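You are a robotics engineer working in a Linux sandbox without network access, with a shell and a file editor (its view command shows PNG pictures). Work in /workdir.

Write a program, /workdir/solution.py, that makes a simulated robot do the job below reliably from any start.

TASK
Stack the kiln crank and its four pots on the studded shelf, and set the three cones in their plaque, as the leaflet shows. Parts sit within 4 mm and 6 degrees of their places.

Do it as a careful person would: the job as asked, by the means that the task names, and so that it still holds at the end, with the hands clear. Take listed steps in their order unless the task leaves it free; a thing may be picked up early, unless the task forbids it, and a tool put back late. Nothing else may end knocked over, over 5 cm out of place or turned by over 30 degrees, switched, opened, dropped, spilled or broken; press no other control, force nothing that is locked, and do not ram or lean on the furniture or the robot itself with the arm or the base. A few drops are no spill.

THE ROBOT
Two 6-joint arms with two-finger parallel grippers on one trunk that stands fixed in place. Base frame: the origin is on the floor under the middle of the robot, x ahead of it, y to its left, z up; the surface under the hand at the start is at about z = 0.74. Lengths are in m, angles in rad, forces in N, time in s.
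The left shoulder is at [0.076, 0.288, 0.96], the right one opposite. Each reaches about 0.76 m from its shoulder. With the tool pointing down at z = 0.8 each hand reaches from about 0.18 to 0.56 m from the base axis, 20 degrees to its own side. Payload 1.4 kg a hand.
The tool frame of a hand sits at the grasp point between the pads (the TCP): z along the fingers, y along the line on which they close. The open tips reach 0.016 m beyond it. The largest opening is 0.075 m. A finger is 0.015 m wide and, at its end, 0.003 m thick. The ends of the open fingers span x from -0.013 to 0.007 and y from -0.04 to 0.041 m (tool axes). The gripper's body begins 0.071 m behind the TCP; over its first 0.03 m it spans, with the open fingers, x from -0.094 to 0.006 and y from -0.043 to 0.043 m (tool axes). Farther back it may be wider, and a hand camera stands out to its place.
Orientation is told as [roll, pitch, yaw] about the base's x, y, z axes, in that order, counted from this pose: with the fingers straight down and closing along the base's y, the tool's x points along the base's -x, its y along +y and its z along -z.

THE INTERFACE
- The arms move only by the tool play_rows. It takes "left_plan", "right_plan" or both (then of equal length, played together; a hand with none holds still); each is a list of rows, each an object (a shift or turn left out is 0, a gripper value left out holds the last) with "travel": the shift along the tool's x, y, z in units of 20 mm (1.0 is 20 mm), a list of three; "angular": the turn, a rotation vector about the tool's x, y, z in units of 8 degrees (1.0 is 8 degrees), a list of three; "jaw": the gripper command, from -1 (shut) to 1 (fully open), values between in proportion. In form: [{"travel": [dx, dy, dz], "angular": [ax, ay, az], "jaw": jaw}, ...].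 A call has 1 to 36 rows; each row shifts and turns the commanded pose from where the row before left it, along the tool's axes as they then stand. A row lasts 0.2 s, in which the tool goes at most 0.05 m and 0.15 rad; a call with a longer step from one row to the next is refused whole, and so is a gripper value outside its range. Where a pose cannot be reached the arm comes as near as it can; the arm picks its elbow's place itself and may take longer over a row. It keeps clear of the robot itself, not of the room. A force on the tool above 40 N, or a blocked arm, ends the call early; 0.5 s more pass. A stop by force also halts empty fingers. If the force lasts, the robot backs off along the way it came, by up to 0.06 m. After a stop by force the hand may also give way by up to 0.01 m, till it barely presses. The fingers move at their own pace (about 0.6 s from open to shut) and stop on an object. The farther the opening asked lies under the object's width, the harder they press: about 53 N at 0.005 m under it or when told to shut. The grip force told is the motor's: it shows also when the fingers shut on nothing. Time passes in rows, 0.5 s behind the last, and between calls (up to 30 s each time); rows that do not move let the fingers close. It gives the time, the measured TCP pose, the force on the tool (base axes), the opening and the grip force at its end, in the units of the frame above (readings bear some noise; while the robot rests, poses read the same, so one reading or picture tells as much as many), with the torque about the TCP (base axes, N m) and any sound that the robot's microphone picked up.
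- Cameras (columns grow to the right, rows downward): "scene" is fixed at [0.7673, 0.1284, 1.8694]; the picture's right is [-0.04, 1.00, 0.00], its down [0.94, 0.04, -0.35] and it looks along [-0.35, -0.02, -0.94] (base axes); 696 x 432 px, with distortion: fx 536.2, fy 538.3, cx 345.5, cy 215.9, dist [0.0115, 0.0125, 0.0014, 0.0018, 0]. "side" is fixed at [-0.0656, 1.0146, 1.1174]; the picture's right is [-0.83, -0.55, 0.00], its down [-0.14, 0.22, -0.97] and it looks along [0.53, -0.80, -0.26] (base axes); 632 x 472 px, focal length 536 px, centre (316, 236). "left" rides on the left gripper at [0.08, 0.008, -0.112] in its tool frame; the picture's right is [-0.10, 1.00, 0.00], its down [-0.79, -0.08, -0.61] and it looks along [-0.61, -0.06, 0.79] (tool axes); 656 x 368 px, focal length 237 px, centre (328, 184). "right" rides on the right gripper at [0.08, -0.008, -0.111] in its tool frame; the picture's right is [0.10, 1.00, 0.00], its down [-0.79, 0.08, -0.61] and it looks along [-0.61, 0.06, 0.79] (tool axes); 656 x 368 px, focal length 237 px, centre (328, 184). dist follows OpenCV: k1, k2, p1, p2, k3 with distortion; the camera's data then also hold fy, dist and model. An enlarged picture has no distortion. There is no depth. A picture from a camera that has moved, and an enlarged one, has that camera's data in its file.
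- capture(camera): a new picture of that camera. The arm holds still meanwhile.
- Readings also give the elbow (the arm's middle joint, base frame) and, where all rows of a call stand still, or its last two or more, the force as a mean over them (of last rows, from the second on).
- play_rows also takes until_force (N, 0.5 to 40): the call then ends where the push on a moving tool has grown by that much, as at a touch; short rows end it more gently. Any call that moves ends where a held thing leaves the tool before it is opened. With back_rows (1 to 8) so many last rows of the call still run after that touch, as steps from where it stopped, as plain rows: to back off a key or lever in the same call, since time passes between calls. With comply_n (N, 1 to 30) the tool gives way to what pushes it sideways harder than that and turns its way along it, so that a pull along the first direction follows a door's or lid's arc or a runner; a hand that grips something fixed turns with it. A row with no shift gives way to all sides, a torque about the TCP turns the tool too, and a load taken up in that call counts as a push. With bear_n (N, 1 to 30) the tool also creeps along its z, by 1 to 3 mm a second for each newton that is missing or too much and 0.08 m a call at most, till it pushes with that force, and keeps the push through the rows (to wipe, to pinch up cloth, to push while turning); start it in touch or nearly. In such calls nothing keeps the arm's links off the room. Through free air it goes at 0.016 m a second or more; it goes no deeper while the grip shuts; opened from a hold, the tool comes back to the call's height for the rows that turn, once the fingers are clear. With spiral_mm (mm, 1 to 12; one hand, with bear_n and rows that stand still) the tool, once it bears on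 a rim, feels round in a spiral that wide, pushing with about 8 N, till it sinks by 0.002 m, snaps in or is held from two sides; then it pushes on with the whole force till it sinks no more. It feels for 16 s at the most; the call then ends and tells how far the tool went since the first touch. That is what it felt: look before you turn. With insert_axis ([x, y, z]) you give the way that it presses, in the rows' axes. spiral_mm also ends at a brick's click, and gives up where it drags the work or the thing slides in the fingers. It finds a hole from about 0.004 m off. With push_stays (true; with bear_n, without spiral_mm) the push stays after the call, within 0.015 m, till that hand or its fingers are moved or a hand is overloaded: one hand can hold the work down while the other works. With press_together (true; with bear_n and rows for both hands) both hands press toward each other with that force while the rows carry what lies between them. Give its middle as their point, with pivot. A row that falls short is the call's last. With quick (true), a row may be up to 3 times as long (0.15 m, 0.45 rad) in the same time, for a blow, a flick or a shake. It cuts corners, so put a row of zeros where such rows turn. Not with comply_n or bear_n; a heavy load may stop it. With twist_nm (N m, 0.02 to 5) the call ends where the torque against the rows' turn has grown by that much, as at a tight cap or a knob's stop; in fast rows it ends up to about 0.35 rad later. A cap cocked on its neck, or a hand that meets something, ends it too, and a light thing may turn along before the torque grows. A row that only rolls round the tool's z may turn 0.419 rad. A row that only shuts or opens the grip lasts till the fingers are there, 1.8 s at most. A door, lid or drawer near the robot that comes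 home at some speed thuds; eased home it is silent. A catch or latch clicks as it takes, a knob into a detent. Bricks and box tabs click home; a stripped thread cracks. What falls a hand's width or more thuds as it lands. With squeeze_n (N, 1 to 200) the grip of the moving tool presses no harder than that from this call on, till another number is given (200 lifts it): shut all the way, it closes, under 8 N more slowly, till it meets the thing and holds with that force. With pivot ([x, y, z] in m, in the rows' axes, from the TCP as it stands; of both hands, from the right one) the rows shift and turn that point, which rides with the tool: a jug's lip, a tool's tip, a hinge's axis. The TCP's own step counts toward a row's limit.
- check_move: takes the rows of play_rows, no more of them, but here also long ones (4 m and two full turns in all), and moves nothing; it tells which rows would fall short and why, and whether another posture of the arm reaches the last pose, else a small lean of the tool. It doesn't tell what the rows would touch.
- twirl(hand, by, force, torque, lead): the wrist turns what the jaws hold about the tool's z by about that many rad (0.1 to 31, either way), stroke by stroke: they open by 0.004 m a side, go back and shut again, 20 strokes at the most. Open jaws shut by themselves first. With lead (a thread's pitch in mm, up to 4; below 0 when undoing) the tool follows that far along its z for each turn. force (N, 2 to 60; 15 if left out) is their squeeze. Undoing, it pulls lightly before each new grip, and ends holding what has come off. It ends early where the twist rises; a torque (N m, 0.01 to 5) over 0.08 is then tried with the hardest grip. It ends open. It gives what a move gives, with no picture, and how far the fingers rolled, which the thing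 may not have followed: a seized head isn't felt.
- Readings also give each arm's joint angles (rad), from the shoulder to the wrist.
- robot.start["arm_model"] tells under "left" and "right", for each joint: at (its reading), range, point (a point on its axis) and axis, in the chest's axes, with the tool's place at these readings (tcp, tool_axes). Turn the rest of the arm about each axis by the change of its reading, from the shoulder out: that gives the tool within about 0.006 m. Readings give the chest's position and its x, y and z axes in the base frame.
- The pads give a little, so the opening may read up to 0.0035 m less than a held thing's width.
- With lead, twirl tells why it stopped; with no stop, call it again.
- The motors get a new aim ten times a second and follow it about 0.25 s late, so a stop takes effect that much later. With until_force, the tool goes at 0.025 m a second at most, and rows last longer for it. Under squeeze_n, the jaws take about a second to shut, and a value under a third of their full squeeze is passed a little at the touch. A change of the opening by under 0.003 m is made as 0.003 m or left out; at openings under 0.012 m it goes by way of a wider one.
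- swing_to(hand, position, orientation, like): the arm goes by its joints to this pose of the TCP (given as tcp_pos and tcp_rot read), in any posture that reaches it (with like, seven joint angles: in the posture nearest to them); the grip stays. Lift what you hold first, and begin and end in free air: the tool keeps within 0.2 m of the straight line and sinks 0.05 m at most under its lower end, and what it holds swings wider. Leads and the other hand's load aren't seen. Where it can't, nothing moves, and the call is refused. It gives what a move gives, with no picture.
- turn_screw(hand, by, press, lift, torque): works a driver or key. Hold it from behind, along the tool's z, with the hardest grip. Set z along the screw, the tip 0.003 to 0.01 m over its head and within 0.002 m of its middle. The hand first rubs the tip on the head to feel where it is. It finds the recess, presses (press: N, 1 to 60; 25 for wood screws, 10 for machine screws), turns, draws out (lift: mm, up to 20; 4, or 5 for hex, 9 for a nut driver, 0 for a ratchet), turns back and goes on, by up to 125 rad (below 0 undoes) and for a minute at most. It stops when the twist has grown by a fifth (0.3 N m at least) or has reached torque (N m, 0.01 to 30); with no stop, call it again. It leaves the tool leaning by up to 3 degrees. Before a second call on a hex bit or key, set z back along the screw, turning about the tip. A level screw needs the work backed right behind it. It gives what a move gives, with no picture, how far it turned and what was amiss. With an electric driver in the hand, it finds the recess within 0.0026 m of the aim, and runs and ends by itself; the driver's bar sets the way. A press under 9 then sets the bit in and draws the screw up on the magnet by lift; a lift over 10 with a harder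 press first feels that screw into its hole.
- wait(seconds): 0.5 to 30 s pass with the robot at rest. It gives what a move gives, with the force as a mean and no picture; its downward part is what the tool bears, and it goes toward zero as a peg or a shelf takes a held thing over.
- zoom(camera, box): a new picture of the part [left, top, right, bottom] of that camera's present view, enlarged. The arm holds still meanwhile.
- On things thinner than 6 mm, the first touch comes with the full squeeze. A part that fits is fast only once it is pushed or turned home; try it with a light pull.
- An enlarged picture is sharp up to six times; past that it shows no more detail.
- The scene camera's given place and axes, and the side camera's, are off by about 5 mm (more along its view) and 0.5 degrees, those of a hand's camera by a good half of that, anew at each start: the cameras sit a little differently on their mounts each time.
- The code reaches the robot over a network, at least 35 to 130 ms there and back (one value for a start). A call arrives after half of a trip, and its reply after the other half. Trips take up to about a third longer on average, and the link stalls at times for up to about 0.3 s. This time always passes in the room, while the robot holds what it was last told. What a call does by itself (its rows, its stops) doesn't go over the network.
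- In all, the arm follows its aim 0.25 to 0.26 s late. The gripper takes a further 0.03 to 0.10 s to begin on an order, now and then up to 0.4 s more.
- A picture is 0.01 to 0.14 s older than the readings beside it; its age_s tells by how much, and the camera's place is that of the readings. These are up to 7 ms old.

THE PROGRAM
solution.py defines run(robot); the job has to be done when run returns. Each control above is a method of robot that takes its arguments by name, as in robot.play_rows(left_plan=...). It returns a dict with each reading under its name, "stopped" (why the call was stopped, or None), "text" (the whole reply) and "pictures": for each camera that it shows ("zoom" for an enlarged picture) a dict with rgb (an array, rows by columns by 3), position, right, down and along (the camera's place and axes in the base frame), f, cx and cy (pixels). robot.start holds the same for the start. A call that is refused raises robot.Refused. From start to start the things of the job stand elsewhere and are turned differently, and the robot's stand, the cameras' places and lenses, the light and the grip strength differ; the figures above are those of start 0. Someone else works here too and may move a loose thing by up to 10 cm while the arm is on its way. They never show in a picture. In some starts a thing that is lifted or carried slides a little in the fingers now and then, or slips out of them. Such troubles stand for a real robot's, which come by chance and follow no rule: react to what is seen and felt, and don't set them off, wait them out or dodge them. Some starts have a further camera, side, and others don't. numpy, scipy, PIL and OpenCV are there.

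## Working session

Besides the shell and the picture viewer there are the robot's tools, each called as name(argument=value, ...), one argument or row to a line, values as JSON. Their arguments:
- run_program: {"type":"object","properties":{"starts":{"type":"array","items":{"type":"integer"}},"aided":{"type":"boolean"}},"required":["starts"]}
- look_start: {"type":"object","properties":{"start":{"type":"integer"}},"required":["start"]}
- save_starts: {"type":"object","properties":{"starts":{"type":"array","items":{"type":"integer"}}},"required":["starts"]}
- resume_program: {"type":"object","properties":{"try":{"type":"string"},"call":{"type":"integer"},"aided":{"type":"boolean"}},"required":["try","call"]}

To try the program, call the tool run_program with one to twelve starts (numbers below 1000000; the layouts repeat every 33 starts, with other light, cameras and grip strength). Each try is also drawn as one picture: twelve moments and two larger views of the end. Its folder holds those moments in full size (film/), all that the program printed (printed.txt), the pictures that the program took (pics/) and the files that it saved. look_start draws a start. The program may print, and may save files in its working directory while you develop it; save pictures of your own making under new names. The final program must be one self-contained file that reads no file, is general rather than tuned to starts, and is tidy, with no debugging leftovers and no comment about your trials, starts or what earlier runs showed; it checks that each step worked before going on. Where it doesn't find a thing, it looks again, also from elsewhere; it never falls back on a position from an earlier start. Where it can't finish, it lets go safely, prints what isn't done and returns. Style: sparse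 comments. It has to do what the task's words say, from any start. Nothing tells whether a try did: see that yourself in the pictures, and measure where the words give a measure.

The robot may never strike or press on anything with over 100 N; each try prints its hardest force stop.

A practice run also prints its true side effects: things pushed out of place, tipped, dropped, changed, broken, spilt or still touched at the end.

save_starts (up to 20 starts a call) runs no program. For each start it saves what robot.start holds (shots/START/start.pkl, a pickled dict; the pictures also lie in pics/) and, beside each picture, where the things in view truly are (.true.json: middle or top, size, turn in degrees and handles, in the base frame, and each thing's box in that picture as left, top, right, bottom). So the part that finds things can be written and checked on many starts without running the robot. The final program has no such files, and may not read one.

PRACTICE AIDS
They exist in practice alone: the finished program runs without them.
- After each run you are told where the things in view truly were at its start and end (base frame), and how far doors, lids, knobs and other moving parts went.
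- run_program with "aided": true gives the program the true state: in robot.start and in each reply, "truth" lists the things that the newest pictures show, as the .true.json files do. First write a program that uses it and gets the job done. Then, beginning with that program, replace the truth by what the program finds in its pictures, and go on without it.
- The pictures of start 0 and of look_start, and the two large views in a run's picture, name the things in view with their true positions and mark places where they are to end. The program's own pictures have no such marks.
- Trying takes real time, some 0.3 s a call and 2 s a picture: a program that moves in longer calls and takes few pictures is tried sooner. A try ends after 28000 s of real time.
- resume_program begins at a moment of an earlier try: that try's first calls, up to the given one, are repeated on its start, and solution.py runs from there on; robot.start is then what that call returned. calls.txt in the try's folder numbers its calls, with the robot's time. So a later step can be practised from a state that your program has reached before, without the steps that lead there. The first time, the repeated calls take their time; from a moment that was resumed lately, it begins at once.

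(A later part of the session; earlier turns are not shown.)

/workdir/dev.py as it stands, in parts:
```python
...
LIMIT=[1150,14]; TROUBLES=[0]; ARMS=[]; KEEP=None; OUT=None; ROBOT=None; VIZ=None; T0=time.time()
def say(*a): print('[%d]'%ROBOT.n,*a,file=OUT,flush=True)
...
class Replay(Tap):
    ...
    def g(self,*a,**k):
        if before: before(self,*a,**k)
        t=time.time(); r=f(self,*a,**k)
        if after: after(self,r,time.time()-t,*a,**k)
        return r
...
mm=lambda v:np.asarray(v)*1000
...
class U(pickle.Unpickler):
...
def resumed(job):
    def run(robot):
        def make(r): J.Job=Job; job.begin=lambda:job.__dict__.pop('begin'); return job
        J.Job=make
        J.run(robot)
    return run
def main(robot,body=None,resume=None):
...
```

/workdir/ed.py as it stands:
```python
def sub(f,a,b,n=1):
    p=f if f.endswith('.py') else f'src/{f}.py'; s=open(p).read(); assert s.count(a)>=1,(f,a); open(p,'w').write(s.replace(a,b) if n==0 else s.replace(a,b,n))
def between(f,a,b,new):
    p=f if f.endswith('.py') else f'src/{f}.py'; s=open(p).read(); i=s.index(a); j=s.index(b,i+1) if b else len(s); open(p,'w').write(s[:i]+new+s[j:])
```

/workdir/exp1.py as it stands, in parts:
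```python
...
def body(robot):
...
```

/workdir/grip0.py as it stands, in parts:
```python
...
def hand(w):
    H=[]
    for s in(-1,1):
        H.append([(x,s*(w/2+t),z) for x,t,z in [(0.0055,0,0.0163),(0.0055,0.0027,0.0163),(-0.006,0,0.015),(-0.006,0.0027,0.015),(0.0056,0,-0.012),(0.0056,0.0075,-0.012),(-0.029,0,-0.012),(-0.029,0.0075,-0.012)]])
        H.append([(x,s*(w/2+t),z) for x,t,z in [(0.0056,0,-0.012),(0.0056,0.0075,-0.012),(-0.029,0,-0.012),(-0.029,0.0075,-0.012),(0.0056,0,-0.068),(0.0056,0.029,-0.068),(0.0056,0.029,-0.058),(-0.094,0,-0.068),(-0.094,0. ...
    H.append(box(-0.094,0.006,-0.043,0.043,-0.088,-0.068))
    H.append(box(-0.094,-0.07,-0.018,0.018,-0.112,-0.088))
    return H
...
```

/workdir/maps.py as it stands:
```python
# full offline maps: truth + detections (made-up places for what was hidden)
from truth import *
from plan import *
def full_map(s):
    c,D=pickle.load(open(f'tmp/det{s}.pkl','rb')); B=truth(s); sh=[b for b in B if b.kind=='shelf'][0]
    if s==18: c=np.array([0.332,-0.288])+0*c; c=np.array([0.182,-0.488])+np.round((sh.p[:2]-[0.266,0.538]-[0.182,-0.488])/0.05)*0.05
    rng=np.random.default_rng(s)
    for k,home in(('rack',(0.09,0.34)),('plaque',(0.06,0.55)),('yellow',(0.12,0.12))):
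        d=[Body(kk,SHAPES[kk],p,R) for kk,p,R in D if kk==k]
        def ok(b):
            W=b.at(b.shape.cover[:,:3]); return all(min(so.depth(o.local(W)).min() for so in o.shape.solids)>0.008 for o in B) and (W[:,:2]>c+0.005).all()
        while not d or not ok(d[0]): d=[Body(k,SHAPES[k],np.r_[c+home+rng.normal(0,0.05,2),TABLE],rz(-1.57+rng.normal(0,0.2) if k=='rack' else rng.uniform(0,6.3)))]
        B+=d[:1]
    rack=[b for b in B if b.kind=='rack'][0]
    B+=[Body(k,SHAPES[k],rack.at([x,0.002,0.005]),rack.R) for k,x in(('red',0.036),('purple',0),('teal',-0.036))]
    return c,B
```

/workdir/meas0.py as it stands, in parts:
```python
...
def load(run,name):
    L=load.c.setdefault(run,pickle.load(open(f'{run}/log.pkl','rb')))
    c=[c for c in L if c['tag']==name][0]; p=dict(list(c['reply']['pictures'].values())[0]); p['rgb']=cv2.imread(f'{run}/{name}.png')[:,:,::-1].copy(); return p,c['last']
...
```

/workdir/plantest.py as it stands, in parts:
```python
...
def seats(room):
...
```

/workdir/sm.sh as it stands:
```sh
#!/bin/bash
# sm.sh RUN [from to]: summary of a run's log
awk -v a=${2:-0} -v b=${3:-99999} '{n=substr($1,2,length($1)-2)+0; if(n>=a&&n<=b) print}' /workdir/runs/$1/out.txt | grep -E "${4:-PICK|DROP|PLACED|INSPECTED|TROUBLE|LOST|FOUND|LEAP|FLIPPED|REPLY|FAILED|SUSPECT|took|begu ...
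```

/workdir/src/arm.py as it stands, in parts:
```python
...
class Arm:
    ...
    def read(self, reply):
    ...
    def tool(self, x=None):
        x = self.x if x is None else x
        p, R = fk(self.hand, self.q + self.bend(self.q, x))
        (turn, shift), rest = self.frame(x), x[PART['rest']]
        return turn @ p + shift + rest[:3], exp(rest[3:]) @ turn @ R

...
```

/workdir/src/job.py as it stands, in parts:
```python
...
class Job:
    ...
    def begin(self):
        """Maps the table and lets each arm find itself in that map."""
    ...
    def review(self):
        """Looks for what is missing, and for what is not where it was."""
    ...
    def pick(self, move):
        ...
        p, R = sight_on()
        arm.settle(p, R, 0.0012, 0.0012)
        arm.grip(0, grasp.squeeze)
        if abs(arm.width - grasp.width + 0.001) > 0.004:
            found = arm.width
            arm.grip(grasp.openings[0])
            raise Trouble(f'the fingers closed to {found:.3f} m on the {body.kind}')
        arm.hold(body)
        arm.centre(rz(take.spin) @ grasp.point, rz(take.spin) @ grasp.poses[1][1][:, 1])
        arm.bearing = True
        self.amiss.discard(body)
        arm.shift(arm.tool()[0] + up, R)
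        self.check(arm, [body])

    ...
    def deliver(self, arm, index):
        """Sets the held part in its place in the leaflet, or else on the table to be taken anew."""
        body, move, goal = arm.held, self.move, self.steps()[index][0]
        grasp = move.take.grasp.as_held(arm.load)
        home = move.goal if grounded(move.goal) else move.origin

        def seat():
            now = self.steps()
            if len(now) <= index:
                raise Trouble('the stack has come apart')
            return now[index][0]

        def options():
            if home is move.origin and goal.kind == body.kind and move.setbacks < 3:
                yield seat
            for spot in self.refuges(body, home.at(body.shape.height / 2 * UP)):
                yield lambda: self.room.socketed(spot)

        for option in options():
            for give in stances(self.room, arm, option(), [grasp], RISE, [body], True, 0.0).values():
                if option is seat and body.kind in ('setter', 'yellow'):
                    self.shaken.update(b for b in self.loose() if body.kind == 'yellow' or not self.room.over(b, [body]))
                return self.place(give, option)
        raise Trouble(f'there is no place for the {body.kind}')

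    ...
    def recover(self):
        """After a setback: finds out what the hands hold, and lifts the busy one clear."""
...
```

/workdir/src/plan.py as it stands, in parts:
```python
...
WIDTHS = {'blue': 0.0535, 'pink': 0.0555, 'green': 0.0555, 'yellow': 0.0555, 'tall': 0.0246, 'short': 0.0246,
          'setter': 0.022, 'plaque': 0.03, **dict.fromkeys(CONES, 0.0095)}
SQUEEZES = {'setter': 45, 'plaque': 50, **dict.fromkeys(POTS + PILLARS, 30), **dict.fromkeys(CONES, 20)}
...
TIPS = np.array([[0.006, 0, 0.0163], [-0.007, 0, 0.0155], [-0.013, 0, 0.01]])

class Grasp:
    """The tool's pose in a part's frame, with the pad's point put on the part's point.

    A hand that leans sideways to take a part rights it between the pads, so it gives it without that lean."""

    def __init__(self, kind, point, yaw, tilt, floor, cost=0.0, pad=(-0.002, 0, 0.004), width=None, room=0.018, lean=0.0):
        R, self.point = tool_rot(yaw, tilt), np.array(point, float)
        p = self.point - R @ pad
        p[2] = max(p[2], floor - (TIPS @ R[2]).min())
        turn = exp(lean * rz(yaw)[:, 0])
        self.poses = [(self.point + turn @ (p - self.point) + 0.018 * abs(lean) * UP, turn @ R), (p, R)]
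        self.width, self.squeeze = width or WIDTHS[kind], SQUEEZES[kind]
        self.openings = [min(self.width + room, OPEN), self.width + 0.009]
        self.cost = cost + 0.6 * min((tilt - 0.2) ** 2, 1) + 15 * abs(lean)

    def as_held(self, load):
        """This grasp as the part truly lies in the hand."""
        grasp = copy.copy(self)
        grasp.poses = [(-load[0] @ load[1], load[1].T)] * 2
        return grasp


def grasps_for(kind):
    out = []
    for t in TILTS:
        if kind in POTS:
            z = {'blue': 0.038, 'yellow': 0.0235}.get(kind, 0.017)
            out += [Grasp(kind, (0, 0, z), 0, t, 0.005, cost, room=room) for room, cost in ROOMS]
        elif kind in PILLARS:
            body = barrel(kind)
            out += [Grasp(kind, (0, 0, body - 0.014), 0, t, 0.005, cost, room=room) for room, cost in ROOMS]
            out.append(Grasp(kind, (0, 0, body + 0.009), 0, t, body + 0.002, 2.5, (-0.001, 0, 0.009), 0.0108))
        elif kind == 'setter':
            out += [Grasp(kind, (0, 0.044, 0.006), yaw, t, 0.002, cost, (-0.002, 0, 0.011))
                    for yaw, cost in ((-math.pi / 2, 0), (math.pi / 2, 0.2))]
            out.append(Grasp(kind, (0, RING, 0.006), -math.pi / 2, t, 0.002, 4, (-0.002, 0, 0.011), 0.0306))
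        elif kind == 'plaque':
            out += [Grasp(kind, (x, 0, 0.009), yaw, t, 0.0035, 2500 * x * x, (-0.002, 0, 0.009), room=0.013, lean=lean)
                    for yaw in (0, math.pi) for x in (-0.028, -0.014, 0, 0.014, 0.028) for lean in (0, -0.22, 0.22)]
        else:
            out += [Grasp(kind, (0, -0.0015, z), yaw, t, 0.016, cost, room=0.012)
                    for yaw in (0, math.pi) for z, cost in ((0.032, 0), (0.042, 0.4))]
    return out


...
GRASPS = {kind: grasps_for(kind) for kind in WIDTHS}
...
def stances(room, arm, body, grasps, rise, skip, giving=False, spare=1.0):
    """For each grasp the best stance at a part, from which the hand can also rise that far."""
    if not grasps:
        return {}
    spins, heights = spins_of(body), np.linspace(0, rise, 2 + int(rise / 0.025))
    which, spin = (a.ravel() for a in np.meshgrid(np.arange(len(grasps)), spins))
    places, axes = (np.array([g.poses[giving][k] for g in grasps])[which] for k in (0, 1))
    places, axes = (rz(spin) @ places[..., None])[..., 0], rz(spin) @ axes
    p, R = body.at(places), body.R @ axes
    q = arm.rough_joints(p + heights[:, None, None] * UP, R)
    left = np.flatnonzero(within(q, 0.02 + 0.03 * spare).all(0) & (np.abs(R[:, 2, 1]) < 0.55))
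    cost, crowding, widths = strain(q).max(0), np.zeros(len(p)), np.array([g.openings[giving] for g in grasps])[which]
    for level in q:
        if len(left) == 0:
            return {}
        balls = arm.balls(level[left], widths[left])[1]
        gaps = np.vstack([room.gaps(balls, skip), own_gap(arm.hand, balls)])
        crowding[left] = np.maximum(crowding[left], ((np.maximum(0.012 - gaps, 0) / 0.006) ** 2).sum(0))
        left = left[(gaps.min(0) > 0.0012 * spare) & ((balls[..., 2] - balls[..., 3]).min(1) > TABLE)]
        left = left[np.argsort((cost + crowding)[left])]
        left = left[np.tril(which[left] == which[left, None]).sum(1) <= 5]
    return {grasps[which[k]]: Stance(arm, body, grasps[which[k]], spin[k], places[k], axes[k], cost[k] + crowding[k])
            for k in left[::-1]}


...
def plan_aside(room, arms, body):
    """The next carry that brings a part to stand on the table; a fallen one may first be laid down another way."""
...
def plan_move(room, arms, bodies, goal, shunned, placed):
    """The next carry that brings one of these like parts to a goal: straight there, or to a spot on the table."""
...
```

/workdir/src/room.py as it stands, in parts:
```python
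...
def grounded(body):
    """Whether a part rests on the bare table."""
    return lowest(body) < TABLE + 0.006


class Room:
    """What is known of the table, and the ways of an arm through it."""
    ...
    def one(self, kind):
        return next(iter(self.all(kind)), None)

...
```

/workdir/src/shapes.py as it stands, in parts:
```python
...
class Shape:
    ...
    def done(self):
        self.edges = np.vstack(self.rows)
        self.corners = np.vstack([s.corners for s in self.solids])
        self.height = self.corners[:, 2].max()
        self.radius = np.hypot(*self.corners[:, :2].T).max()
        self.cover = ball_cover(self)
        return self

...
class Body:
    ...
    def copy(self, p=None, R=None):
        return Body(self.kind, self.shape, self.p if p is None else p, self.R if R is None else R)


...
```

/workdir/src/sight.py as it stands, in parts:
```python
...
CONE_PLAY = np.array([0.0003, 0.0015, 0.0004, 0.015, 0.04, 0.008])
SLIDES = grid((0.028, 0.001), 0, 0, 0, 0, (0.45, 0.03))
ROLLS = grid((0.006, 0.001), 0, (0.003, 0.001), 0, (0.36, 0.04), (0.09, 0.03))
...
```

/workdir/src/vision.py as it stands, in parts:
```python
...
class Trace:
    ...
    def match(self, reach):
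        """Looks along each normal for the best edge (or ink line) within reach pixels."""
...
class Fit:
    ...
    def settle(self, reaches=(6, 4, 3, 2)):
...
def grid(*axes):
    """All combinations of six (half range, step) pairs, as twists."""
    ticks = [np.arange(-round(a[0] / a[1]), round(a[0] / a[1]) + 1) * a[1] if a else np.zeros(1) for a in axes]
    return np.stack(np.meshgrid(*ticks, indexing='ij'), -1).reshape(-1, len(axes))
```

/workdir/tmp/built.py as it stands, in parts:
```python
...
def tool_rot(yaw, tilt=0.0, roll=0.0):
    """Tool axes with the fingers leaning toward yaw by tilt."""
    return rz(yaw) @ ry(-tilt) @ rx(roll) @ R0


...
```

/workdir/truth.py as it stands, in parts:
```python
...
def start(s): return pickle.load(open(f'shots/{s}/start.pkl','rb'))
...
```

```bash
cd /workdir && python - <<'E'
from ed import *
sub('sight','SLIDES = grid((0.028, 0.001), 0, 0, 0, 0, (0.45, 0.03))','SLIDES = grid((0.032, 0.001), 0, 0, 0, 0, (0.45, 0.03))')
sub('job','''        home = move.goal if grounded(move.goal) else move.origin
''','''        poor = np.linalg.norm(grasp.poses[0][0] - move.take.p) > 0.012
        poor &= 2 * np.linalg.norm(body.p - move.origin.p) < np.linalg.norm(body.p - move.goal.p)
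        home = move.goal if grounded(move.goal) and not poor else move.origin
''')
sub('job','''            if home is move.origin and goal.kind == body.kind and move.setbacks < 3:''','''            if home is move.origin and goal.kind == body.kind and move.setbacks < 3 and not poor:''')
sub('job','''        """Sets the held part in its place in the leaflet, or else on the table to be taken anew."""''','''        """Sets the held part in its place in the leaflet, or else on the table to be taken anew, as after a long slide."""''')
E
cat drops.py; sed -n 1,60p exp9.py
```

```text
# dev only: lets chosen parts fall during the carry, to practise the recovery
import sys; sys.path.insert(0,'/workdir')
import dev; from dev import *
def run(robot,odds,most=3,resume=None):
    rng=np.random.default_rng(int(abs(robot.start['right_tcp_pos'][0])*1e4)+int(abs(robot.start['left_tcp_pos'][1])*1e4)); st={'n':0,'armed':None}
    if not hasattr(Arm,'play0'): Arm.play0=Arm.play; Job.deliver0=Job.deliver
    def deliver(job,arm,index):
        st['armed']=arm.held if st['n']<most and not grounded(job.move.goal) and rng.random()<odds.get(arm.held.kind,0) and arm.held not in st else None
        return Job.deliver0(job,arm,index)
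    def play(arm,aims,**o):
        if aims and arm.held is not None and arm.held is st['armed']:
            st['armed']=None; st['n']+=1; st[arm.held]=1
            Arm.play0(arm,aims[:max(1,int(len(aims)*rng.uniform(0.1,0.65)))],**o); say('DROP',arm.held.kind,mm(arm.held.p))
            w=arm.width; arm.grip(min(w+0.02,OPEN)); arm.grip(0); arm.stopped='dev drop'
            return
        return Arm.play0(arm,aims,**o)
    Arm.play=play; Job.deliver=deliver
    dev.main(robot,resume=resume)
import sys; sys.path.insert(0,'/workdir')
import exp6; from exp6 import *
def act(v,arm,robot,over,rng):
    body=arm.held; p0,R0=over(0); seat=p0+R0@arm.load[0]; T=exp(np.r_[v['tilt'],0]/1000); R1=T@R0; p1=seat-R1@arm.load[0]
    at=lambda d,h:(p1+np.r_[d,h],R1); sink=lambda d,h:arm.shift(*at(d,h),pace=0.15,gain=0); d=np.zeros(2)
    arm.shift(*at(d,0.009)); arm.settle(*at(d,0.009),0.001,0.0015,arm.load[0],tries=2)
    sink(d,0)
    for depth in (0.001,0.002):
        if body.p[2]-seat[2]>0.0009: sink(d,-depth)
    arm.bearing=False; sink(d,-0.002)
    for _ in range(4):
        miss=(body.p-seat)[:2]
        if np.hypot(*miss)<0.0007: break
        d=d-0.8*miss; sink(d,-0.002)
    arm.pause(1); return 'tilt %s got %s'%(v['tilt'],mm(log(body.R@(R0@arm.load[1]).T)))
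def eased(arm,robot): arm.grip(0,5); arm.grip(0.031)
def run(robot,resume,which,n=12,sizes=(8,14)):
    tilts=[np.array([math.cos(a),math.sin(a)])*sizes[k%2] for k,a in enumerate(np.arange(n)*2.4)]
    plan=[dict(name=w,off=0.0002,tilt=t,**({'open':eased} if w=='eased' else {})) for w in which for t in tilts]
    exp6.run(robot,resume,plan,act=act)
```

```bash
cd /workdir && cat > exp10.py <<'E'
# dev only: leaning plaque grasps, then picks that are made too high, as after a slide
import sys; sys.path.insert(0,'/workdir')
import dev; from dev import *
import plan
def run(robot,combos,slides,limit):
    def body(robot):
        job=Job(robot); job.begin(); job.review(); ALL=list(GRASPS['plaque'])
        for tilt,lean in combos:
            GRASPS['plaque']=[Grasp('plaque',(x,0,0.009),yaw,math.radians(tilt),0.0035,2500*x*x,(-0.002,0,0.009),room=0.013,lean=lean) for yaw in (0,math.pi) for x in (-0.014,0,0.014)]
            for _ in range(5):
                try:
                    job.review(); holder=next((a for a in job.arms if a.held),None)
                    if holder is None:
                        job.move=plan_aside(job.room,job.arms,job.room.one('plaque'))
                        if job.move is None: say('EXP no move',tilt,lean); break
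                        job.pick(job.move); a=job.move.take.arm
                        say('EXP',tilt,lean,'width %.1f'%(a.width*1000),'roll in hand %.1f'%math.degrees(math.asin(a.load[1][1,2])))
                    else: job.deliver(holder,0); break
                except Trouble: job.recover()
        GRASPS['plaque']=ALL
        if not hasattr(Arm,'grip0'): Arm.grip0=Arm.grip
        todo=dict(slides)
        def grip(arm,width,squeeze=200):
            b=job.move and job.move.body
            if width==0 and arm.held is None and todo.get(b.kind):
                dz=todo.pop(b.kind); p,R=arm.tool(); arm.settle(p+dz*UP,R); b.p=b.p+arm.tool()[0]-p; say('EXP high grip',b.kind,mm(arm.tool()[0]-p))
            return Arm.grip0(arm,width,squeeze)
        Arm.grip=grip; dev.LIMIT[0]=dev.ROBOT.n+limit
        try: resumed(job)(robot)
        finally: Arm.grip=Arm.grip0
    dev.LIMIT[0]=1150
    dev.main(robot,body)
E
cat > solution.py <<'E'
import sys; sys.path.insert(0,'/workdir')
import exp10
def run(robot): exp10.run(robot,[(65,0.22),(59,-0.22),(41,0.22),(20,-0.22),(54,0.22)],{'blue':0.017,'tall':0.024,'pink':0.013,'short':0.021},300)
E
```

```text
(no output)
```

run_program(
  starts=[171,45],
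  aided=true,
)

```text
start 171: the program ran to its end; ended at 725 s after 422 calls; force stops 0; side effects: crank pink is still touched; picture: runs/039_start171/film.png
truly, at the start (base frame, m): studded kiln shelf middle [0.578, 0.09, 0.752], turned 3.0 degrees; blue sake cup middle [0.667, -0.352, 0.768], turned -110.0 degrees; tall crank pillar middle [0.665, -0.206, 0.785], turned 74.0 degrees; tall crank pillar middle [0.614, -0.153, 0.785], turned -44.0 degrees; tall crank pillar middle [0.535, -0.231, 0.785], turned -127.0 degrees; three-armed setter middle [0.461, 0.314, 0.746], turned -88.0 degrees; pink ramekin middle [0.406, -0.298, 0.755], turned -83.0 degrees; short crank pillar middle [0.371, -0.222, 0.77], turned -51.0 degrees; short crank pillar middle [0.532, -0.16, 0.77], turned 45.0 degrees; short crank pillar middle [0.487, -0.387, 0.77], turned 149.0 degrees; three-armed setter middle [0.655, 0.305, 0.746], turned -86.0 degrees; green ramekin middle [0.581, -0.378, 0.755], turned -82.0 degrees; short crank pillar middle [0.438, 0.011, 0.77], turned -4.0 degrees; short crank pillar middle [0.52, -0.109, 0.77], turned -169.0 degrees; short crank pillar middle [0.614, -0.069, 0.77], turned 131.0 degrees; three-armed setter middle [0.632, 0.494, 0.746], turned -98.0 degrees
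truly, at the end (base frame, m): studded kiln shelf middle [0.578, 0.089, 0.752], turned 3.0 degrees; blue sake cup middle [0.577, 0.112, 0.784], turned -32.0 degrees; tall crank pillar middle [0.641, 0.079, 0.801], turned 76.0 degrees; tall crank pillar middle [0.516, 0.073, 0.801], turned -25.0 degrees; tall crank pillar middle [0.573, 0.183, 0.801], turned -79.0 degrees; three-armed setter middle [0.592, 0.103, 0.832], turned -117.0 degrees; pink ramekin middle [0.578, 0.11, 0.859], turned -79.0 degrees; short crank pillar middle [0.371, -0.222, 0.77], turned -51.0 degrees; short crank pillar middle [0.532, -0.16, 0.77], turned 45.0 degrees; short crank pillar middle [0.487, -0.387, 0.77], turned 149.0 degrees; three-armed setter middle [0.655, 0.305, 0.746], turned -86.0 degrees; green ramekin middle [0.581, -0.378, 0.755], turned -82.0 degrees; short crank pillar middle [0.438, 0.011, 0.77], turned -4.0 degrees; short crank pillar middle [0.52, -0.109, 0.77], turned -169.0 degrees; short crank pillar middle [0.614, -0.069, 0.77], turned 131.0 degrees; three-armed setter middle [0.632, 0.494, 0.746], turned -98.0 degrees
Setback: the fingers closed to 0.010 m on the tall
dev abort

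start 45: the program ran to its end; ended at 630 s after 397 calls; force stops 0; side effects: crank pink is still touched; picture: runs/039_start45/film.png
truly, at the start (base frame, m): studded kiln shelf middle [0.509, 0.147, 0.752], turned -89.0 degrees; blue sake cup middle [0.526, -0.061, 0.768], turned -20.0 degrees; tall crank pillar middle [0.459, -0.332, 0.785], turned -52.0 degrees; tall crank pillar middle [0.621, -0.263, 0.785], turned -64.0 degrees; tall crank pillar middle [0.366, -0.153, 0.785], turned -120.0 degrees; three-armed setter middle [0.405, 0.351, 0.746], turned -90.0 degrees; pink ramekin middle [0.615, -0.087, 0.755], turned 61.0 degrees; short crank pillar middle [0.318, 0.046, 0.77], turned -90.0 degrees; short crank pillar middle [0.44, -0.005, 0.77], turned 29.0 degrees; short crank pillar middle [0.38, -0.309, 0.77], turned -1.0 degrees; three-armed setter middle [0.573, 0.35, 0.746], turned -89.0 degrees; green ramekin middle [0.437, -0.224, 0.755], turned -100.0 degrees; short crank pillar middle [0.319, -0.106, 0.77], turned 101.0 degrees; short crank pillar middle [0.529, -0.253, 0.77], turned 112.0 degrees; short crank pillar middle [0.434, -0.069, 0.77], turned -39.0 degrees; three-armed setter middle [0.45, 0.531, 0.746], turned -69.0 degrees
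truly, at the end (base frame, m): studded kiln shelf middle [0.509, 0.147, 0.752], turned -89.0 degrees; blue sake cup middle [0.533, 0.148, 0.784], turned 25.0 degrees; tall crank pillar middle [0.493, 0.209, 0.801], turned -6.0 degrees; tall crank pillar middle [0.496, 0.085, 0.801], turned -19.0 degrees; tall crank pillar middle [0.603, 0.15, 0.801], turned -74.0 degrees; three-armed setter middle [0.405, 0.351, 0.746], turned -90.0 degrees; pink ramekin middle [0.618, -0.09, 0.795], turned 61.0 degrees; short crank pillar middle [0.318, 0.046, 0.77], turned -90.0 degrees; short crank pillar middle [0.44, -0.005, 0.77], turned 29.0 degrees; short crank pillar middle [0.38, -0.309, 0.77], turned -1.0 degrees; three-armed setter middle [0.573, 0.35, 0.746], turned -89.0 degrees; green ramekin middle [0.437, -0.224, 0.755], turned -100.0 degrees; short crank pillar middle [0.319, -0.106, 0.77], turned 101.0 degrees; short crank pillar middle [0.529, -0.253, 0.77], turned 112.0 degrees; short crank pillar middle [0.434, -0.069, 0.77], turned -39.0 degrees; three-armed setter middle [0.523, 0.132, 0.832], turned 151.0 degrees
dev abort
```

```bash
cd /workdir && for r in 039_start171 039_start45; do ./sm.sh $r 0 999 "EXP|PICK|PLACED|TROUBLE|LEAP|FLIPPED|FAILED|SUSP|Error"; echo; done
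```

```text
[25] EXP no move 65 0.22
[25] EXP no move 59 -0.22
[25] PICK plaque left [388.8 56.7 740. ] -> [434. 574.5 740. ] tilt 41 pt [0. 0. 9.] cost 0.4+0.0
[41] LEAP plaque [-1.9 0.9 -0. ] [3. 11.5 -0. ] 0.34->0.70/664
[41] EXP 41 0.22 width 30.6 roll in hand 12.0
[55] PLACED plaque [0.3 -0.4 0. ] vs shelf [-122.3 466.9 0. ] yaw 41.3 t=164
[55] PICK plaque left [434.3 574.1 740. ] -> [409. 99.5 740. ] tilt 20 pt [0. 0. 9.] cost 0.0+0.0
[68] LEAP plaque [-1.3 1.9 -0.5] [9.3 9.1 0.3] 0.47->0.78/754
[68] EXP 20 -0.22 width 31.0 roll in hand -13.2
[81] PLACED plaque [-0.4 0.7 0. ] vs shelf [-173.3 -6.3 0. ] yaw -47.8 t=213
[81] PICK plaque left [408.6 100.2 740. ] -> [434. 574.5 740. ] tilt 54 pt [0. 0. 9.] cost 0.0+0.0
[96] LEAP plaque [-2.1 -1.7 -0.6] [-9.3 9.7 0. ] 0.39->0.51/556
[96] EXP 54 0.22 width 30.6 roll in hand 13.7
[122] PLACED plaque [1.8 3.1 0. ] vs shelf [-122.2 469.4 0. ] yaw 42.9 t=299
[122] PICK blue right [673.1 -350.1 740. ] -> [580.8 114.8 756. ] tilt 54 pt [0. 0. 38.] cost 0.0+0.1
[134] EXP high grip blue [-0.1 0.2 16.9]
[138] LEAP blue [0.8 -0.4 -16.1] [-0.6 -1.7 -0. ] 0.42->0.76/655
[153] PLACED blue [103. -465.4 -16. ] vs shelf [80.2 -469.9 0. ] yaw -0.0 t=351
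[153] PICK blue right [683.8 -350.6 740. ] -> [580.8 114.8 756. ] tilt 54 pt [0. 0. 38.] cost 0.0+0.1
[181] PLACED blue [-0.1 1. 0. ] vs shelf [-0.7 0.7 16. ] yaw -0.0 t=405
[181] PICK tall right [620. -150.3 740. ] -> [645.5 82.2 756. ] tilt 65 pt [0. 0. 56.] cost 0.1+0.3
[193] EXP high grip tall [0.7 0.5 23.9]
[195] TROUBLE the fingers closed to 0.010 m on the tall
[197] PICK tall right [670.8 -203.4 740. ] -> [645.8 81.7 756. ] tilt 59 pt [0. 0. 56.] cost 0.6+0.6
[226] PLACED tall [0.9 1. 0. ] vs shelf [63.6 -35.1 16. ] yaw -0.0 t=480
[226] PICK tall left [541. -229.6 740. ] -> [578. 186.6 756. ] tilt 65 pt [0. 0. 56.] cost 0.4+0.0
[237] look l [0.1 -0.6 -0.8 -0.9 -1.7 -0.7] 0.78/1483 tall [0.1 -0.2 0. 0. 0. 0. ] 0.84/426 SUSPECT [('tall', '0.33/159')] 5s
[242] look l [-0.4 0.2 -0.5 1.3 0.9 -0. ] 0.83/1405 tall [-0.3 0.4 -0. 2.7 2.5 -0. ] 0.92/338 SUSPECT [('tall', '0.46/180')] 3s
[243] look l [-0.2 0.1 -0.1 0.3 -0.3 -0. ] 0.80/838 tall [0. -0.1 -0. -1.9 -0.5 -0. ] 0.90/110 SUSPECT [('tall', '0.46/181')] 2s
[254] look r [-0.4 -0.3 0.3 -0.4 0.8 -0.4] 0.88/1244 SUSPECT [('tall', '0.38/33')] 1s
[277] PLACED tall [0.7 -0.5 0. ] vs shelf [0.5 71.8 16. ] yaw -0.0 t=631
[277] PICK tall right [618.4 -150.4 740. ] -> [522.5 74.6 756. ] tilt 41 pt [0. 0. 56.] cost 0.5+0.0
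[311] PLACED tall [-1.5 1.2 0. ] vs shelf [-62.8 -35.6 16. ] yaw 0.0 t=710
[311] PICK setter left [446.8 315. 740. ] -> [581.9 114.7 826. ] tilt 41 pt [0. 44. 6.] cost 0.0+0.0
[347] PLACED setter [-0.8 -0.6 0. ] vs shelf [-0.8 -1. 86. ] yaw 0.2 t=788
[350] PICK pink right [411.5 -297.1 740. ] -> [581.4 114.4 838. ] tilt 54 pt [0. 0. 17.] cost 0.6+1.7
[366] EXP high grip pink [0.7 -0.1 13.8]
[370] LEAP pink [-0.4 -0.2 -13.2] [-0. -0.4 -0. ] 0.10->0.89/673
[396] look r [-0. -0. -0.1 -0.4 0.8 0.2] 0.81/1935 pink [-0.5 0.2 0.1 0.2 3.8 0.2] 0.82/757 SUSPECT [('short', '0.27/40')] 4s
[403] PLACED pink [-170.9 -414.5 -98. ] vs shelf [-193.2 -404.7 0. ] yaw -0.0 t=885
[403] PICK pink right [410.5 -300.2 740. ] -> [581.2 114.3 838. ] tilt 54 pt [0. 0. 17.] cost 0.6+1.7

[16] LEAP teal [6.4 -5.3 0. ] [0. 0. 17.2] 0.34->0.80/30
[25] look r [-1. -2.1 -0.2 -0.2 -0. 0.4] 0.88/1455 SUSPECT [('teal', '0.20/34')] 2s
[27] look r [0.8 1.3 -1.6 -6.4 -5.6 0.2] 0.83/1257 SUSPECT [('purple', '0.07/32'), ('red', '0.09/37')] 2s
[28] look r [-0.1 0. 0. 0. -0.2 0.2] 0.84/1260 SUSPECT [('purple', '0.08/32'), ('red', '0.09/37')] 3s
[40] look r [-0.3 0. -0.3 1. -0.6 -0.6] 0.89/1748 SUSPECT [('purple', '0.34/23'), ('red', '0.00/20')] 1s
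[42] FLIPPED rack 3 0.70/211->0.92/207
[42] EXP no move 65 0.22
[42] EXP no move 59 -0.22
[42] PICK plaque right [336.7 166.5 740. ] -> [528. -196. 740.] tilt 41 pt [0. 0. 9.] cost 0.0+0.2
[56] LEAP plaque [2.4 -1.2 0.8] [-4.8 -10.3 0. ] 0.36->0.72/733
[56] EXP 41 0.22 width 30.4 roll in hand 11.4
[70] PLACED plaque [-0.8 -0.6 0. ] vs shelf [337. -7.9 0. ] yaw -91.2 t=191
[70] PICK plaque right [527.2 -196.6 740. ] -> [528. -183.5 740. ] tilt 20 pt [0. 0. 9.] cost 0.0+0.0
[83] LEAP plaque [-0.4 2.3 -0.4] [9.9 0.6 -0. ] 0.50->0.81/830
[83] EXP 20 -0.22 width 30.4 roll in hand -9.9
[97] PLACED plaque [-1. 0.2 0. ] vs shelf [323.5 -7.3 0. ] yaw -90.3 t=235
[97] EXP no move 54 0.22
[97] PICK blue left [523.7 -67.7 740. ] -> [529.6 140.2 756. ] tilt 35 pt [0. 0. 38.] cost 0.0+0.0
[109] EXP high grip blue [0. 0.7 15.8]
[113] LEAP blue [0.1 -0.1 -14.4] [-0.4 -0.4 0. ] 0.38->0.83/654
[127] PLACED blue [-14.6 -212.3 -16. ] vs shelf [212.1 -18.3 0. ] yaw 0.0 t=298
[127] PICK blue left [515. -72.1 740. ] -> [529.6 140.3 756. ] tilt 35 pt [0. 0. 38.] cost 0.0+0.0
[157] PLACED blue [1.8 0.6 0. ] vs shelf [-0.1 1.9 16. ] yaw -0.0 t=346
[157] PICK tall left [363.9 -160.2 740. ] -> [601.5 142.2 756. ] tilt 35 pt [0. 0. 56.] cost 0.0+0.0
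[168] EXP high grip tall [-0.5 -0.8 22.7]
[172] LEAP tall [0.5 -0.6 -22.2] [-0.7 -0.3 0. ] 0.47->0.87/387
[184] PLACED tall [-235.7 -300.5 -16. ] vs shelf [295.9 -169.4 0. ] yaw -0.0 t=397
[184] PICK tall left [365.8 -158.3 740. ] -> [601.5 142.2 756. ] tilt 35 pt [0. 0. 56.] cost 0.0+0.0
[217] PLACED tall [0.3 -0.1 0. ] vs shelf [0.5 72.5 16. ] yaw 0.0 t=459
[217] PICK tall right [618.6 -270.6 740. ] -> [494.4 78.2 756. ] tilt 35 pt [0. 0. 56.] cost 0.0+0.0
[252] PLACED tall [-0.6 0.5 0. ] vs shelf [61.6 -36.4 16. ] yaw -0.0 t=522
[252] PICK tall right [457.7 -340.3 740. ] -> [492.3 202.7 756. ] tilt 59 pt [0. 0. 56.] cost 0.0+0.0
[283] PLACED tall [-0.6 0.3 0. ] vs shelf [-62.8 -36. 16. ] yaw 0.0 t=592
[283] PICK setter left [431.1 517.7 740. ] -> [529.1 141.3 826. ] tilt 10 pt [0. 44. 6.] cost 0.1+0.1
[302] look l [0.3 1.6 -0. -0.6 3. 0.6] 0.86/2439 setter [0.2 -0.7 0.2 -3.9 -7.8 -4. ] 0.81/371 SUSPECT [('teal', '0.14/38')] 6s
[305] look l [-0. 0.4 -0.1 0.2 2.1 0.1] 0.86/2460 setter [0.2 -0.8 0.2 -4.9 -7.3 -3.9] 0.83/374 SUSPECT [('teal', '0.13/40')] 5s
[320] look l [0.4 0.2 0.7 -0.9 -1.4 0.1] 0.87/2335 setter [0.2 -0. 0. 0. 0. -0.4] 0.82/570 SUSPECT [('teal', '0.13/30')] 4s
[320] PLACED setter [0.5 -0.2 0. ] vs shelf [0.7 0.4 86. ] yaw -0.3 t=681
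[321] look l [0.2 -0. 0.3 -0.2 -0.5 0.1] 0.85/1095 SUSPECT [('teal', '0.20/30')] 2s
[333] look l [0.3 -0.2 0.5 0. -0.8 2.5] 0.93/1545 SUSPECT [('teal', '0.78/11')] 2s
[335] look l [-0.4 -0.1 -0.2 0.9 1.4 -0.4] 0.90/1545 SUSPECT [('teal', '0.19/25')] 1s
[340] PICK pink right [613.4 -93.6 740. ] -> [529.3 141. 838. ] tilt 54 pt [0. 0. 17.] cost 0.0+1.5
[354] EXP high grip pink [-0.2 0.5 11.9]
[358] LEAP pink [-1.1 -0.4 -11. ] [-0.7 2.8 -0. ] 0.13->0.72/551
[382] PLACED pink [85.8 -237.9 -98. ] vs shelf [238. 82.2 0. ] yaw 0.0 t=799
[382] PICK pink right [615.1 -96.9 740. ] -> [529.4 140.3 838. ] tilt 54 pt [0. 0. 17.] cost 0.1+1.5
```

```bash
cd /workdir && cat > leans.py <<'E'
import dev,glob,re; from dev import *
class R0_: n=0
dev.ROBOT=R0_()
for f in sorted(glob.glob('runs/0[1-3]*/out.txt')):
    for l in open(f):
        m=re.match(r'\[(\d+)\] PICK plaque',l)
        if not m: continue
        run=f.split('/')[1]; fs=[s for s in sorted(glob.glob(f[:-7]+'snap/*.pkl')) if int(s[-8:-4])>int(m[1])]
        try: job=U(open(fs[0],'rb')).load(); g=job.move.take.grasp; a=job.move.take.arm
        except Exception as e: continue
        lean=np.linalg.norm(log(g.poses[0][1]@g.poses[1][1].T))
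        if lean>0.01 and a.held is not None: print(run,m[1],'lean %.2f'%lean,'roll %.1f'%math.degrees(math.asin(a.load[1][1,2])),'w %.1f'%(a.width*1e3),'sq',g.squeeze,l.strip()[-60:])
E
python leans.py; ./sm.sh 039_start171 88 122 "."
```

```text
028_start26 849 lean 0.22 roll -0.1 w 30.6 sq 50  ] -> [350.1 212.2 756. ] tilt 28 pt [0. 0. 9.] cost 2.7+5.6
039_start171 25 lean 0.22 roll 12.0 w 30.6 sq 50  ] -> [434.  574.5 740. ] tilt 41 pt [0. 0. 9.] cost 0.4+0.0
039_start171 55 lean 0.22 roll -13.2 w 31.0 sq 50  ] -> [409.   99.5 740. ] tilt 20 pt [0. 0. 9.] cost 0.0+0.0
039_start171 81 lean 0.22 roll 13.7 w 30.6 sq 50  ] -> [434.  574.5 740. ] tilt 54 pt [0. 0. 9.] cost 0.0+0.0
039_start45 42 lean 0.22 roll 11.4 w 30.4 sq 50  ] -> [ 528. -196.  740.] tilt 41 pt [0. 0. 9.] cost 0.0+0.2
039_start45 70 lean 0.22 roll -9.9 w 30.4 sq 50 -> [ 528.  -183.5  740. ] tilt 20 pt [0. 0. 9.] cost 0.0+0.0
[89] noflip plaque 1 0.55/585->0.50/592
[89] look l [-0. -0.4 0.8 0.6 0. -1.2] 0.61/1932 plaque [0.7 -2.3 0. 0. 0. -14. ] 0.54/585 5s
[90] shift miss [-1.5 0.8 -0.3] [2.5 6. -0.6] F [1.2 -0.3 2.8]
[91] shift miss [-0.5 0.5 -1.4] [2.6 3.3 0.2] F [0.6 0.4 -0.9]
[92] shift miss [0.3 -0.4 0.7] [-2.7 -2.2 -1.8] F [-0.8 0.8 -0.4]
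[92] settle [0.3 -0.4 0.7] in 3
[93] grip 30.6 55.2
[94] shift miss [0.8 0.1 0.1] [-2. -5.2 -0.1] F [-0.5 0.4 -1.4]
[96] LEAP plaque [-2.1 -1.7 -0.6] [-9.3 9.7 0. ] 0.39->0.51/556
[96] look l [-0. 0.2 0.1 1.2 0.8 0.6] 0.66/2267 plaque [-0.1 0.3 -0.1 4.8 -2. 0.2] 0.51/556 6s
[96] EXP 54 0.22 width 30.6 roll in hand 13.7
[99] look l [0.5 0. 0.3 -0.3 0.5 0. ] 0.75/889 plaque [-0.2 -0.2 0.6 -5.6 12.6 2. ] 0.60/472 3s
[100] shift miss [-0.2 0.1 0.6] [1.3 -0.2 1.2] F [0.2 -0.2 1.3]
[102] look l [0.1 -0.2 0.4 0.1 -0.1 -0.2] 0.60/840 plaque [0. -0.1 1.1 2.3 2.8 -1.2] 0.55/545 3s
[103] shift miss [1. 1. 1.1] [2.9 -0.1 1.7] F [0. -0.1 -0.2]
[104] shift miss [-0.2 0.5 0.2] [6.1 -2.7 1.3] F [-0.7 0.3 -1.2]
[104] settle [-0.2 0.6 0.3] in 2
[105] shift miss [-1.1 -1.4 -4. ] [-7.7 9.3 -4.5] F [0.4 -0.8 1.3]
[106] shift miss [-0.9 -1.7 -4.1] [-8.7 5.2 -2.8] F [-0.7 -1.5 2.3]
[107] shift miss [0.2 0. -1.3] [-0.5 2.6 -0.9] F [0.7 1.1 -2.2]
[109] look l [0.2 -0.2 0.1 0.1 0.4 -0.2] 0.63/833 plaque [0. -0.1 1.1 2.1 3.7 -1.3] 0.55/541 3s
[110] shift miss [0.5 0.4 0.7] [0.3 0.4 -0.7] F [-0.7 -0.4 -0.2]
[110] settle [0.5 0.4 0.7] in 1
[111] shift miss [-2.6 -1.5 -3.6] [-5.5 10.3 -0.6] F [-1.8 -1.7 0.7]
[112] shift miss [-2.9 -1.5 -4.5] [-7.8 12.7 1.8] F [0. -0.1 1.6]
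[113] shift miss [-0.8 -1.3 -1.6] [-4.8 3. 0.8] F [0.5 -0.3 -3.8]
[115] look l [0.2 -0. -0.1 0. 0.5 -0. ] 0.63/837 plaque [-0. -0.1 1. 1. 4.1 -1.1] 0.55/540 3s
[116] shift miss [0.4 -0.1 0.9] [3.4 -2.8 2.5] F [-2.1 -1.7 1.5]
[116] settle [0.5 -0.1 1. ] in 1
[117] shift miss [-0.8 -1.3 -3.3] [-2.2 5.1 -2. ] F [-1. -0.6 0.3]
[118] shift miss [-1. -1.6 -4. ] [-7.9 8.1 -4.4] F [-1.7 0.2 3. ]
[118] release at [435.1 576.3 740. ] force [-1.7 0.2 3. ]
[119] jump [-0.5 -0.7 -2.5]
[120] shift miss [-1. -0.6 -1.1] [-5.2 4.4 -1.6] F [-0.7 -0.3 -0.6]
[122] noflip plaque 1 0.72/648->0.50/654
[122] look l [0.4 -0.3 -0.2 -0.7 -0.9 -0. ] 0.78/920 plaque [0.7 1.3 0. 0. 0. 8.4] 0.73/646 2s
[122] PLACED plaque [1.8 3.1 0. ] vs shelf [-122.2 469.4 0. ] yaw 42.9 t=299
[122] PICK blue right [673.1 -350.1 740. ] -> [580.8 114.8 756. ] tilt 54 pt [0. 0. 38.] cost 0.0+0.1
```

```bash
cd /workdir && python - <<'E'
from ed import *
between('plan','class Grasp:','def grasps_for','''class Grasp:
    """The tool's pose in a part's frame, with the pad's point put on the part's point; the hand may lean sideways."""

    def __init__(self, kind, point, yaw, tilt, floor, cost=0.0, pad=(-0.002, 0, 0.004), width=None, room=0.018, lean=0.0):
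        R, turn, lift = tool_rot(yaw, tilt), exp(lean * rz(yaw)[:, 0]), 0.018 * abs(lean) * UP
        off = -R @ pad
        off[2] = max(off[2], floor - point[2] - (TIPS @ R[2]).min())
        self.point = point + lift
        self.p, self.R = self.point + turn @ off, turn @ R
        self.width, self.squeeze = width or WIDTHS[kind], SQUEEZES[kind]
        self.openings = [min(self.width + room, OPEN), self.width + 0.009]
        self.cost = cost + 0.6 * min((tilt - 0.2) ** 2, 1) + 15 * abs(lean)

    def as_held(self, load):
        """This grasp as the part truly lies in the hand."""
        grasp = copy.copy(self)
        grasp.p, grasp.R = -load[0] @ load[1], load[1].T
        return grasp


''')
sub('plan',"    places, axes = (np.array([g.poses[giving][k] for g in grasps])[which] for k in (0, 1))\n","    places, axes = np.array([g.p for g in grasps])[which], np.array([g.R for g in grasps])[which]\n")
sub('job',"rz(take.spin) @ grasp.poses[1][1][:, 1])","take.R[:, 1])")
sub('job',"grasp.poses[0][0] - move.take.p","grasp.p - move.take.p")
E
grep -n "poses" src/*.py; sed -n 8,32p src/plan.py; grep -ln "poses\[" *.py; sed -i 's/g.poses\[1\]\[1\]/g.R/g' dev.py falltest.py plantest.py; cat plantest.py
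```

```text
src/arm.py:232:        poses, rows = [fk(self.hand, q) for q in [self.aim] + aims], []
src/arm.py:233:        for (p0, A), (p1, B) in zip(poses, poses[1:]):
src/kin.py:96:    """Joint angles for tool poses (elbow up); not a number where one is too far."""
ROOMS = ((0.02, 0), (0.011, 0.8))  # spare openings round a part, and their costs
FLAT, OVER = rx(math.pi / 2), rx(math.pi)
TIPS = np.array([[0.006, 0, 0.0163], [-0.007, 0, 0.0155], [-0.013, 0, 0.01]])


class Grasp:
    """The tool's pose in a part's frame, with the pad's point put on the part's point; the hand may lean sideways."""

    def __init__(self, kind, point, yaw, tilt, floor, cost=0.0, pad=(-0.002, 0, 0.004), width=None, room=0.018, lean=0.0):
        R, turn, lift = tool_rot(yaw, tilt), exp(lean * rz(yaw)[:, 0]), 0.018 * abs(lean) * UP
        off = -R @ pad
        off[2] = max(off[2], floor - point[2] - (TIPS @ R[2]).min())
        self.point = point + lift
        self.p, self.R = self.point + turn @ off, turn @ R
        self.width, self.squeeze = width or WIDTHS[kind], SQUEEZES[kind]
        self.openings = [min(self.width + room, OPEN), self.width + 0.009]
        self.cost = cost + 0.6 * min((tilt - 0.2) ** 2, 1) + 15 * abs(lean)

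    def as_held(self, load):
        """This grasp as the part truly lies in the hand."""
        grasp = copy.copy(self)
        grasp.p, grasp.R = -load[0] @ load[1], load[1].T
        return grasp


dev.py
falltest.py
leans.py
plantest.py
plantest2.py
from maps import *
import time
def seats(room):
    sh=room.one('shelf'); z=0.016; out=[]
    for pot,pil in(('blue','tall'),('pink','short'),('green','short')):
        out.append((pot,sh.at([0,0,z]),0.03))
        for st in sorted(STUDS,key=lambda s:-np.linalg.norm(sh.at(s)-arm_root('left'))): out.append((pil,sh.at(st+z*UP),0.035))
        z+=0.07 if pil=='tall' else 0.04; out.append(('setter',sh.at([0,0,z]),0.032)); z+=0.012
    out.append(('yellow',sh.at([0,0,z]),0.03)); out.append(('plaque',sh.at([0,-0.1025,0.016]),0.03))
    for k,x in(('red',-1),('teal',0),('purple',1)): out.append((k,sh.at([x*0.028,-0.1005,0.021]),0.035))
    return [(Body(k,SHAPES[k],p,sh.R),r) for k,p,r in out]
for s in map(int,sys.argv[1:]):
    class Rb: start=start(s)
    arms=[Arm(Rb,'left'),Arm(Rb,'right')]; c,B=full_map(s); room=Room(c); room.bodies=B; done=[]; msg=''; t=time.time(); n=0
    for goal,rise in seats(room):
        for i in range(3):
            m=plan_move(room,arms,[b for b in room.all(goal.kind) if b not in done],goal,[],[])
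            if m is None:
                pickle.dump((s,goal.p,goal.R,[(b.kind,b.p,b.R,b in done) for b in B]),open('tmp/fail.pkl','wb'))
                b=[b for b in room.all(goal.kind) if b not in done][0]; msg+=' **%s(g%d)'%(goal.kind,sum(len(stances(room,a,goal,GRASPS[goal.kind],rise,[],True)) for a in arms)); b.p,b.R=goal.p,goal.R; done.append(b); break
            n+=1; m.body.p,m.body.R=m.goal.p,m.goal.R; g=m.take.grasp
            if m.cost>4 or m.goal is not goal: msg+=' %s%s%s%d%s:%.0f+%.0f'%(goal.kind[:2],'' if m.goal is goal else '>',m.take.arm.hand[0].upper(),round(math.degrees(math.acos(-g.R[2,2]))),'p'*(g.width==0.0108),m.take.cost,m.give.cost)
            if m.goal is goal: done.append(m.body); break
        else: msg+=' LOOP'+goal.kind
    print(s,n,'%.0fs'%(time.time()-t),msg,flush=True)
```

```bash
cd /workdir && cat > plantest3.py <<'E'
exec(open('plantest.py').read().split('for s in map')[0])
for s in map(int,sys.argv[1:]):
    class Rb: start=start(s)
    arms=[Arm(Rb,'left'),Arm(Rb,'right')]; c,B=full_map(s); room=Room(c); room.bodies=B; done=[]; msg=''; t=time.time()
    for goal,rise in seats(room):
        b=[b for b in room.all(goal.kind) if b not in done][0]
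        if goal.kind!='plaque': b.p,b.R=goal.p,goal.R; done.append(b); continue
        for stage in (0,1):
          for i in range(3):
            m=plan_move(room,arms,[b],goal,[],[b]*stage)
            if m is None: msg+=' NONE'; break
            b.p,b.R=m.goal.p,m.goal.R; g=m.take.grasp
            msg+=' %s%s%d%s:%.0f+%.0f'%('' if m.goal is goal else '>',m.take.arm.hand[0].upper(),round(math.degrees(math.acos(-g.R[2,2]))),'(lean)'*int(abs(g.R[2,1])>0.1),m.take.cost,m.give.cost)
            if m.goal is goal: break
          b.p,b.R=goal.p+goal.R@[0.001,0.0025,0],goal.R; msg+=' |'
        break
    print(s,'%.0fs'%(time.time()-t),msg,flush=True)
E
(python plantest3.py $(seq 0 16) > tmp/p1.txt 2>&1 & python plantest3.py $(seq 17 32) > tmp/p2.txt 2>&1; wait); cat tmp/p1.txt tmp/p2.txt
```

```text
0 1s  >L10:0+0 R37(lean):0+2 | R37(lean):3+2 |
1 0s  L24(lean):1+3 | R24(lean):3+2 |
2 0s  R30(lean):0+2 | R30(lean):3+2 |
3 0s  L24(lean):1+3 | R30(lean):3+2 |
4 1s  L24(lean):0+3 | R43(lean):3+3 |
5 2s  >R35:0+1 R30(lean):0+2 | R30(lean):3+2 |
6 2s  >L10:0+0 L46:1+6 | R37(lean):3+2 |
7 1s  >R37(lean):0+0 R24(lean):0+2 | R24(lean):3+2 |
8 1s  R24(lean):1+3 | R30(lean):3+2 |
9 1s  L24(lean):2+3 | L24(lean):3+3 |
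10 1s  L24(lean):0+3 | R30(lean):3+2 |
11 1s  >L10:0+0 L24(lean):0+3 | L24(lean):3+3 |
12 0s  R30(lean):0+2 | R30(lean):3+2 |
13 0s  R30(lean):0+3 | R30(lean):3+3 |
14 1s  >L10:0+0 L24(lean):0+3 | L24(lean):3+3 |
15 1s  >R10:0+0 R24(lean):0+2 | R30(lean):3+2 |
16 1s  >L10:0+0 R37(lean):0+2 | R37(lean):3+2 |
17 0s  R24(lean):0+2 | R24(lean):3+2 |
18 0s  L51(lean):0+4 | L24(lean):3+3 |
19 0s  L20:0+3 | L20:5+3 |
20 1s  R30(lean):0+2 | R30(lean):3+2 |
21 0s  L24(lean):0+3 | L16(lean):3+3 |
22 0s  R24(lean):0+2 | R24(lean):3+2 |
23 1s  L16(lean):0+3 | R37(lean):3+2 |
24 2s  >L28:1+0 R24(lean):0+2 | R24(lean):3+2 |
25 1s  L24(lean):0+3 | R30(lean):3+2 |
26 1s  >L16(lean):1+0 R37(lean):0+2 | R37(lean):3+2 |
27 1s  >R10:0+0 R13(lean):0+3 | R24(lean):3+2 |
28 0s  L24(lean):0+3 | L16(lean):3+3 |
29 1s  >L0:0+0 R37(lean):0+2 | R43(lean):3+2 |
30 1s  >L10:0+0 R37(lean):0+2 | R37(lean):3+2 |
31 1s  L24(lean):2+3 | R30(lean):3+2 |
32 0s  L16(lean):0+3 | R37(lean):3+2 |
```

```bash
cd /workdir && sed -i 's/ + 15 \* abs(lean)/ + 45 * abs(lean)/' src/plan.py && (python plantest3.py $(seq 0 16) > tmp/p1.txt 2>&1 & python plantest3.py $(seq 17 32) > tmp/p2.txt 2>&1; wait); cat tmp/p1.txt tmp/p2.txt
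```

```text
0 4s  >L0:0+0 L30:0+8 | R37(lean):3+2 |
1 0s  L30:1+7 | R24(lean):3+2 |
2 2s  R30(lean):0+2 | R30(lean):3+2 |
3 1s  L20:1+9 | R30(lean):3+2 |
4 1s  L30:0+7 | R43(lean):3+3 |
5 1s  >L0:0+0 L30:0+7 | L40:8+4 |
6 3s  >L10:0+0 L46:1+6 | L59:8+4 |
7 0s  L24(lean):0+7 | R24(lean):3+2 |
8 2s  >R20:0+0 L30:2+7 | R30(lean):3+2 |
9 1s  >R41:0+0 L30:0+7 | L40:9+4 |
10 2s  L24(lean):0+3 | R30(lean):3+2 |
11 1s  >L10:0+0 L30:0+7 | L40:9+4 |
12 1s  L30:0+7 | R30(lean):3+2 |
13 2s  L30:1+9 | R30(lean):3+3 |
14 1s  >L10:0+0 L30:0+7 | L40:9+4 |
15 3s  >L10:0+0 L20:0+9 | R30(lean):3+2 |
16 3s  >L0:0+0 L30:0+8 | R37(lean):3+2 |
17 1s  L10:0+8 | R24(lean):3+2 |
18 1s  >L10:0+0 L30:0+7 | L40:9+4 |
19 0s  L20:0+3 | L20:5+3 |
20 1s  L20:0+8 | R30(lean):3+2 |
21 2s  L30:0+10 | L40:9+4 |
22 0s  L30:0+7 | R24(lean):3+2 |
23 1s  L30:1+8 | R37(lean):3+2 |
24 4s  >L0:0+0 L30:0+7 | R24(lean):3+2 |
25 1s  L30:0+7 | R30(lean):3+2 |
26 1s  >L16(lean):1+0 L30:0+7 | R37(lean):3+2 |
27 4s  >L0:0+0 L30:0+8 | R24(lean):3+2 |
28 1s  L30:1+8 | L40:9+4 |
29 1s  >L0:0+0 L30:0+7 | R43(lean):3+2 |
30 4s  >L10:0+0 L30:0+7 | R37(lean):3+2 |
31 0s  L30:2+7 | R30(lean):3+2 |
32 2s  L30:1+10 | R37(lean):3+2 |
```

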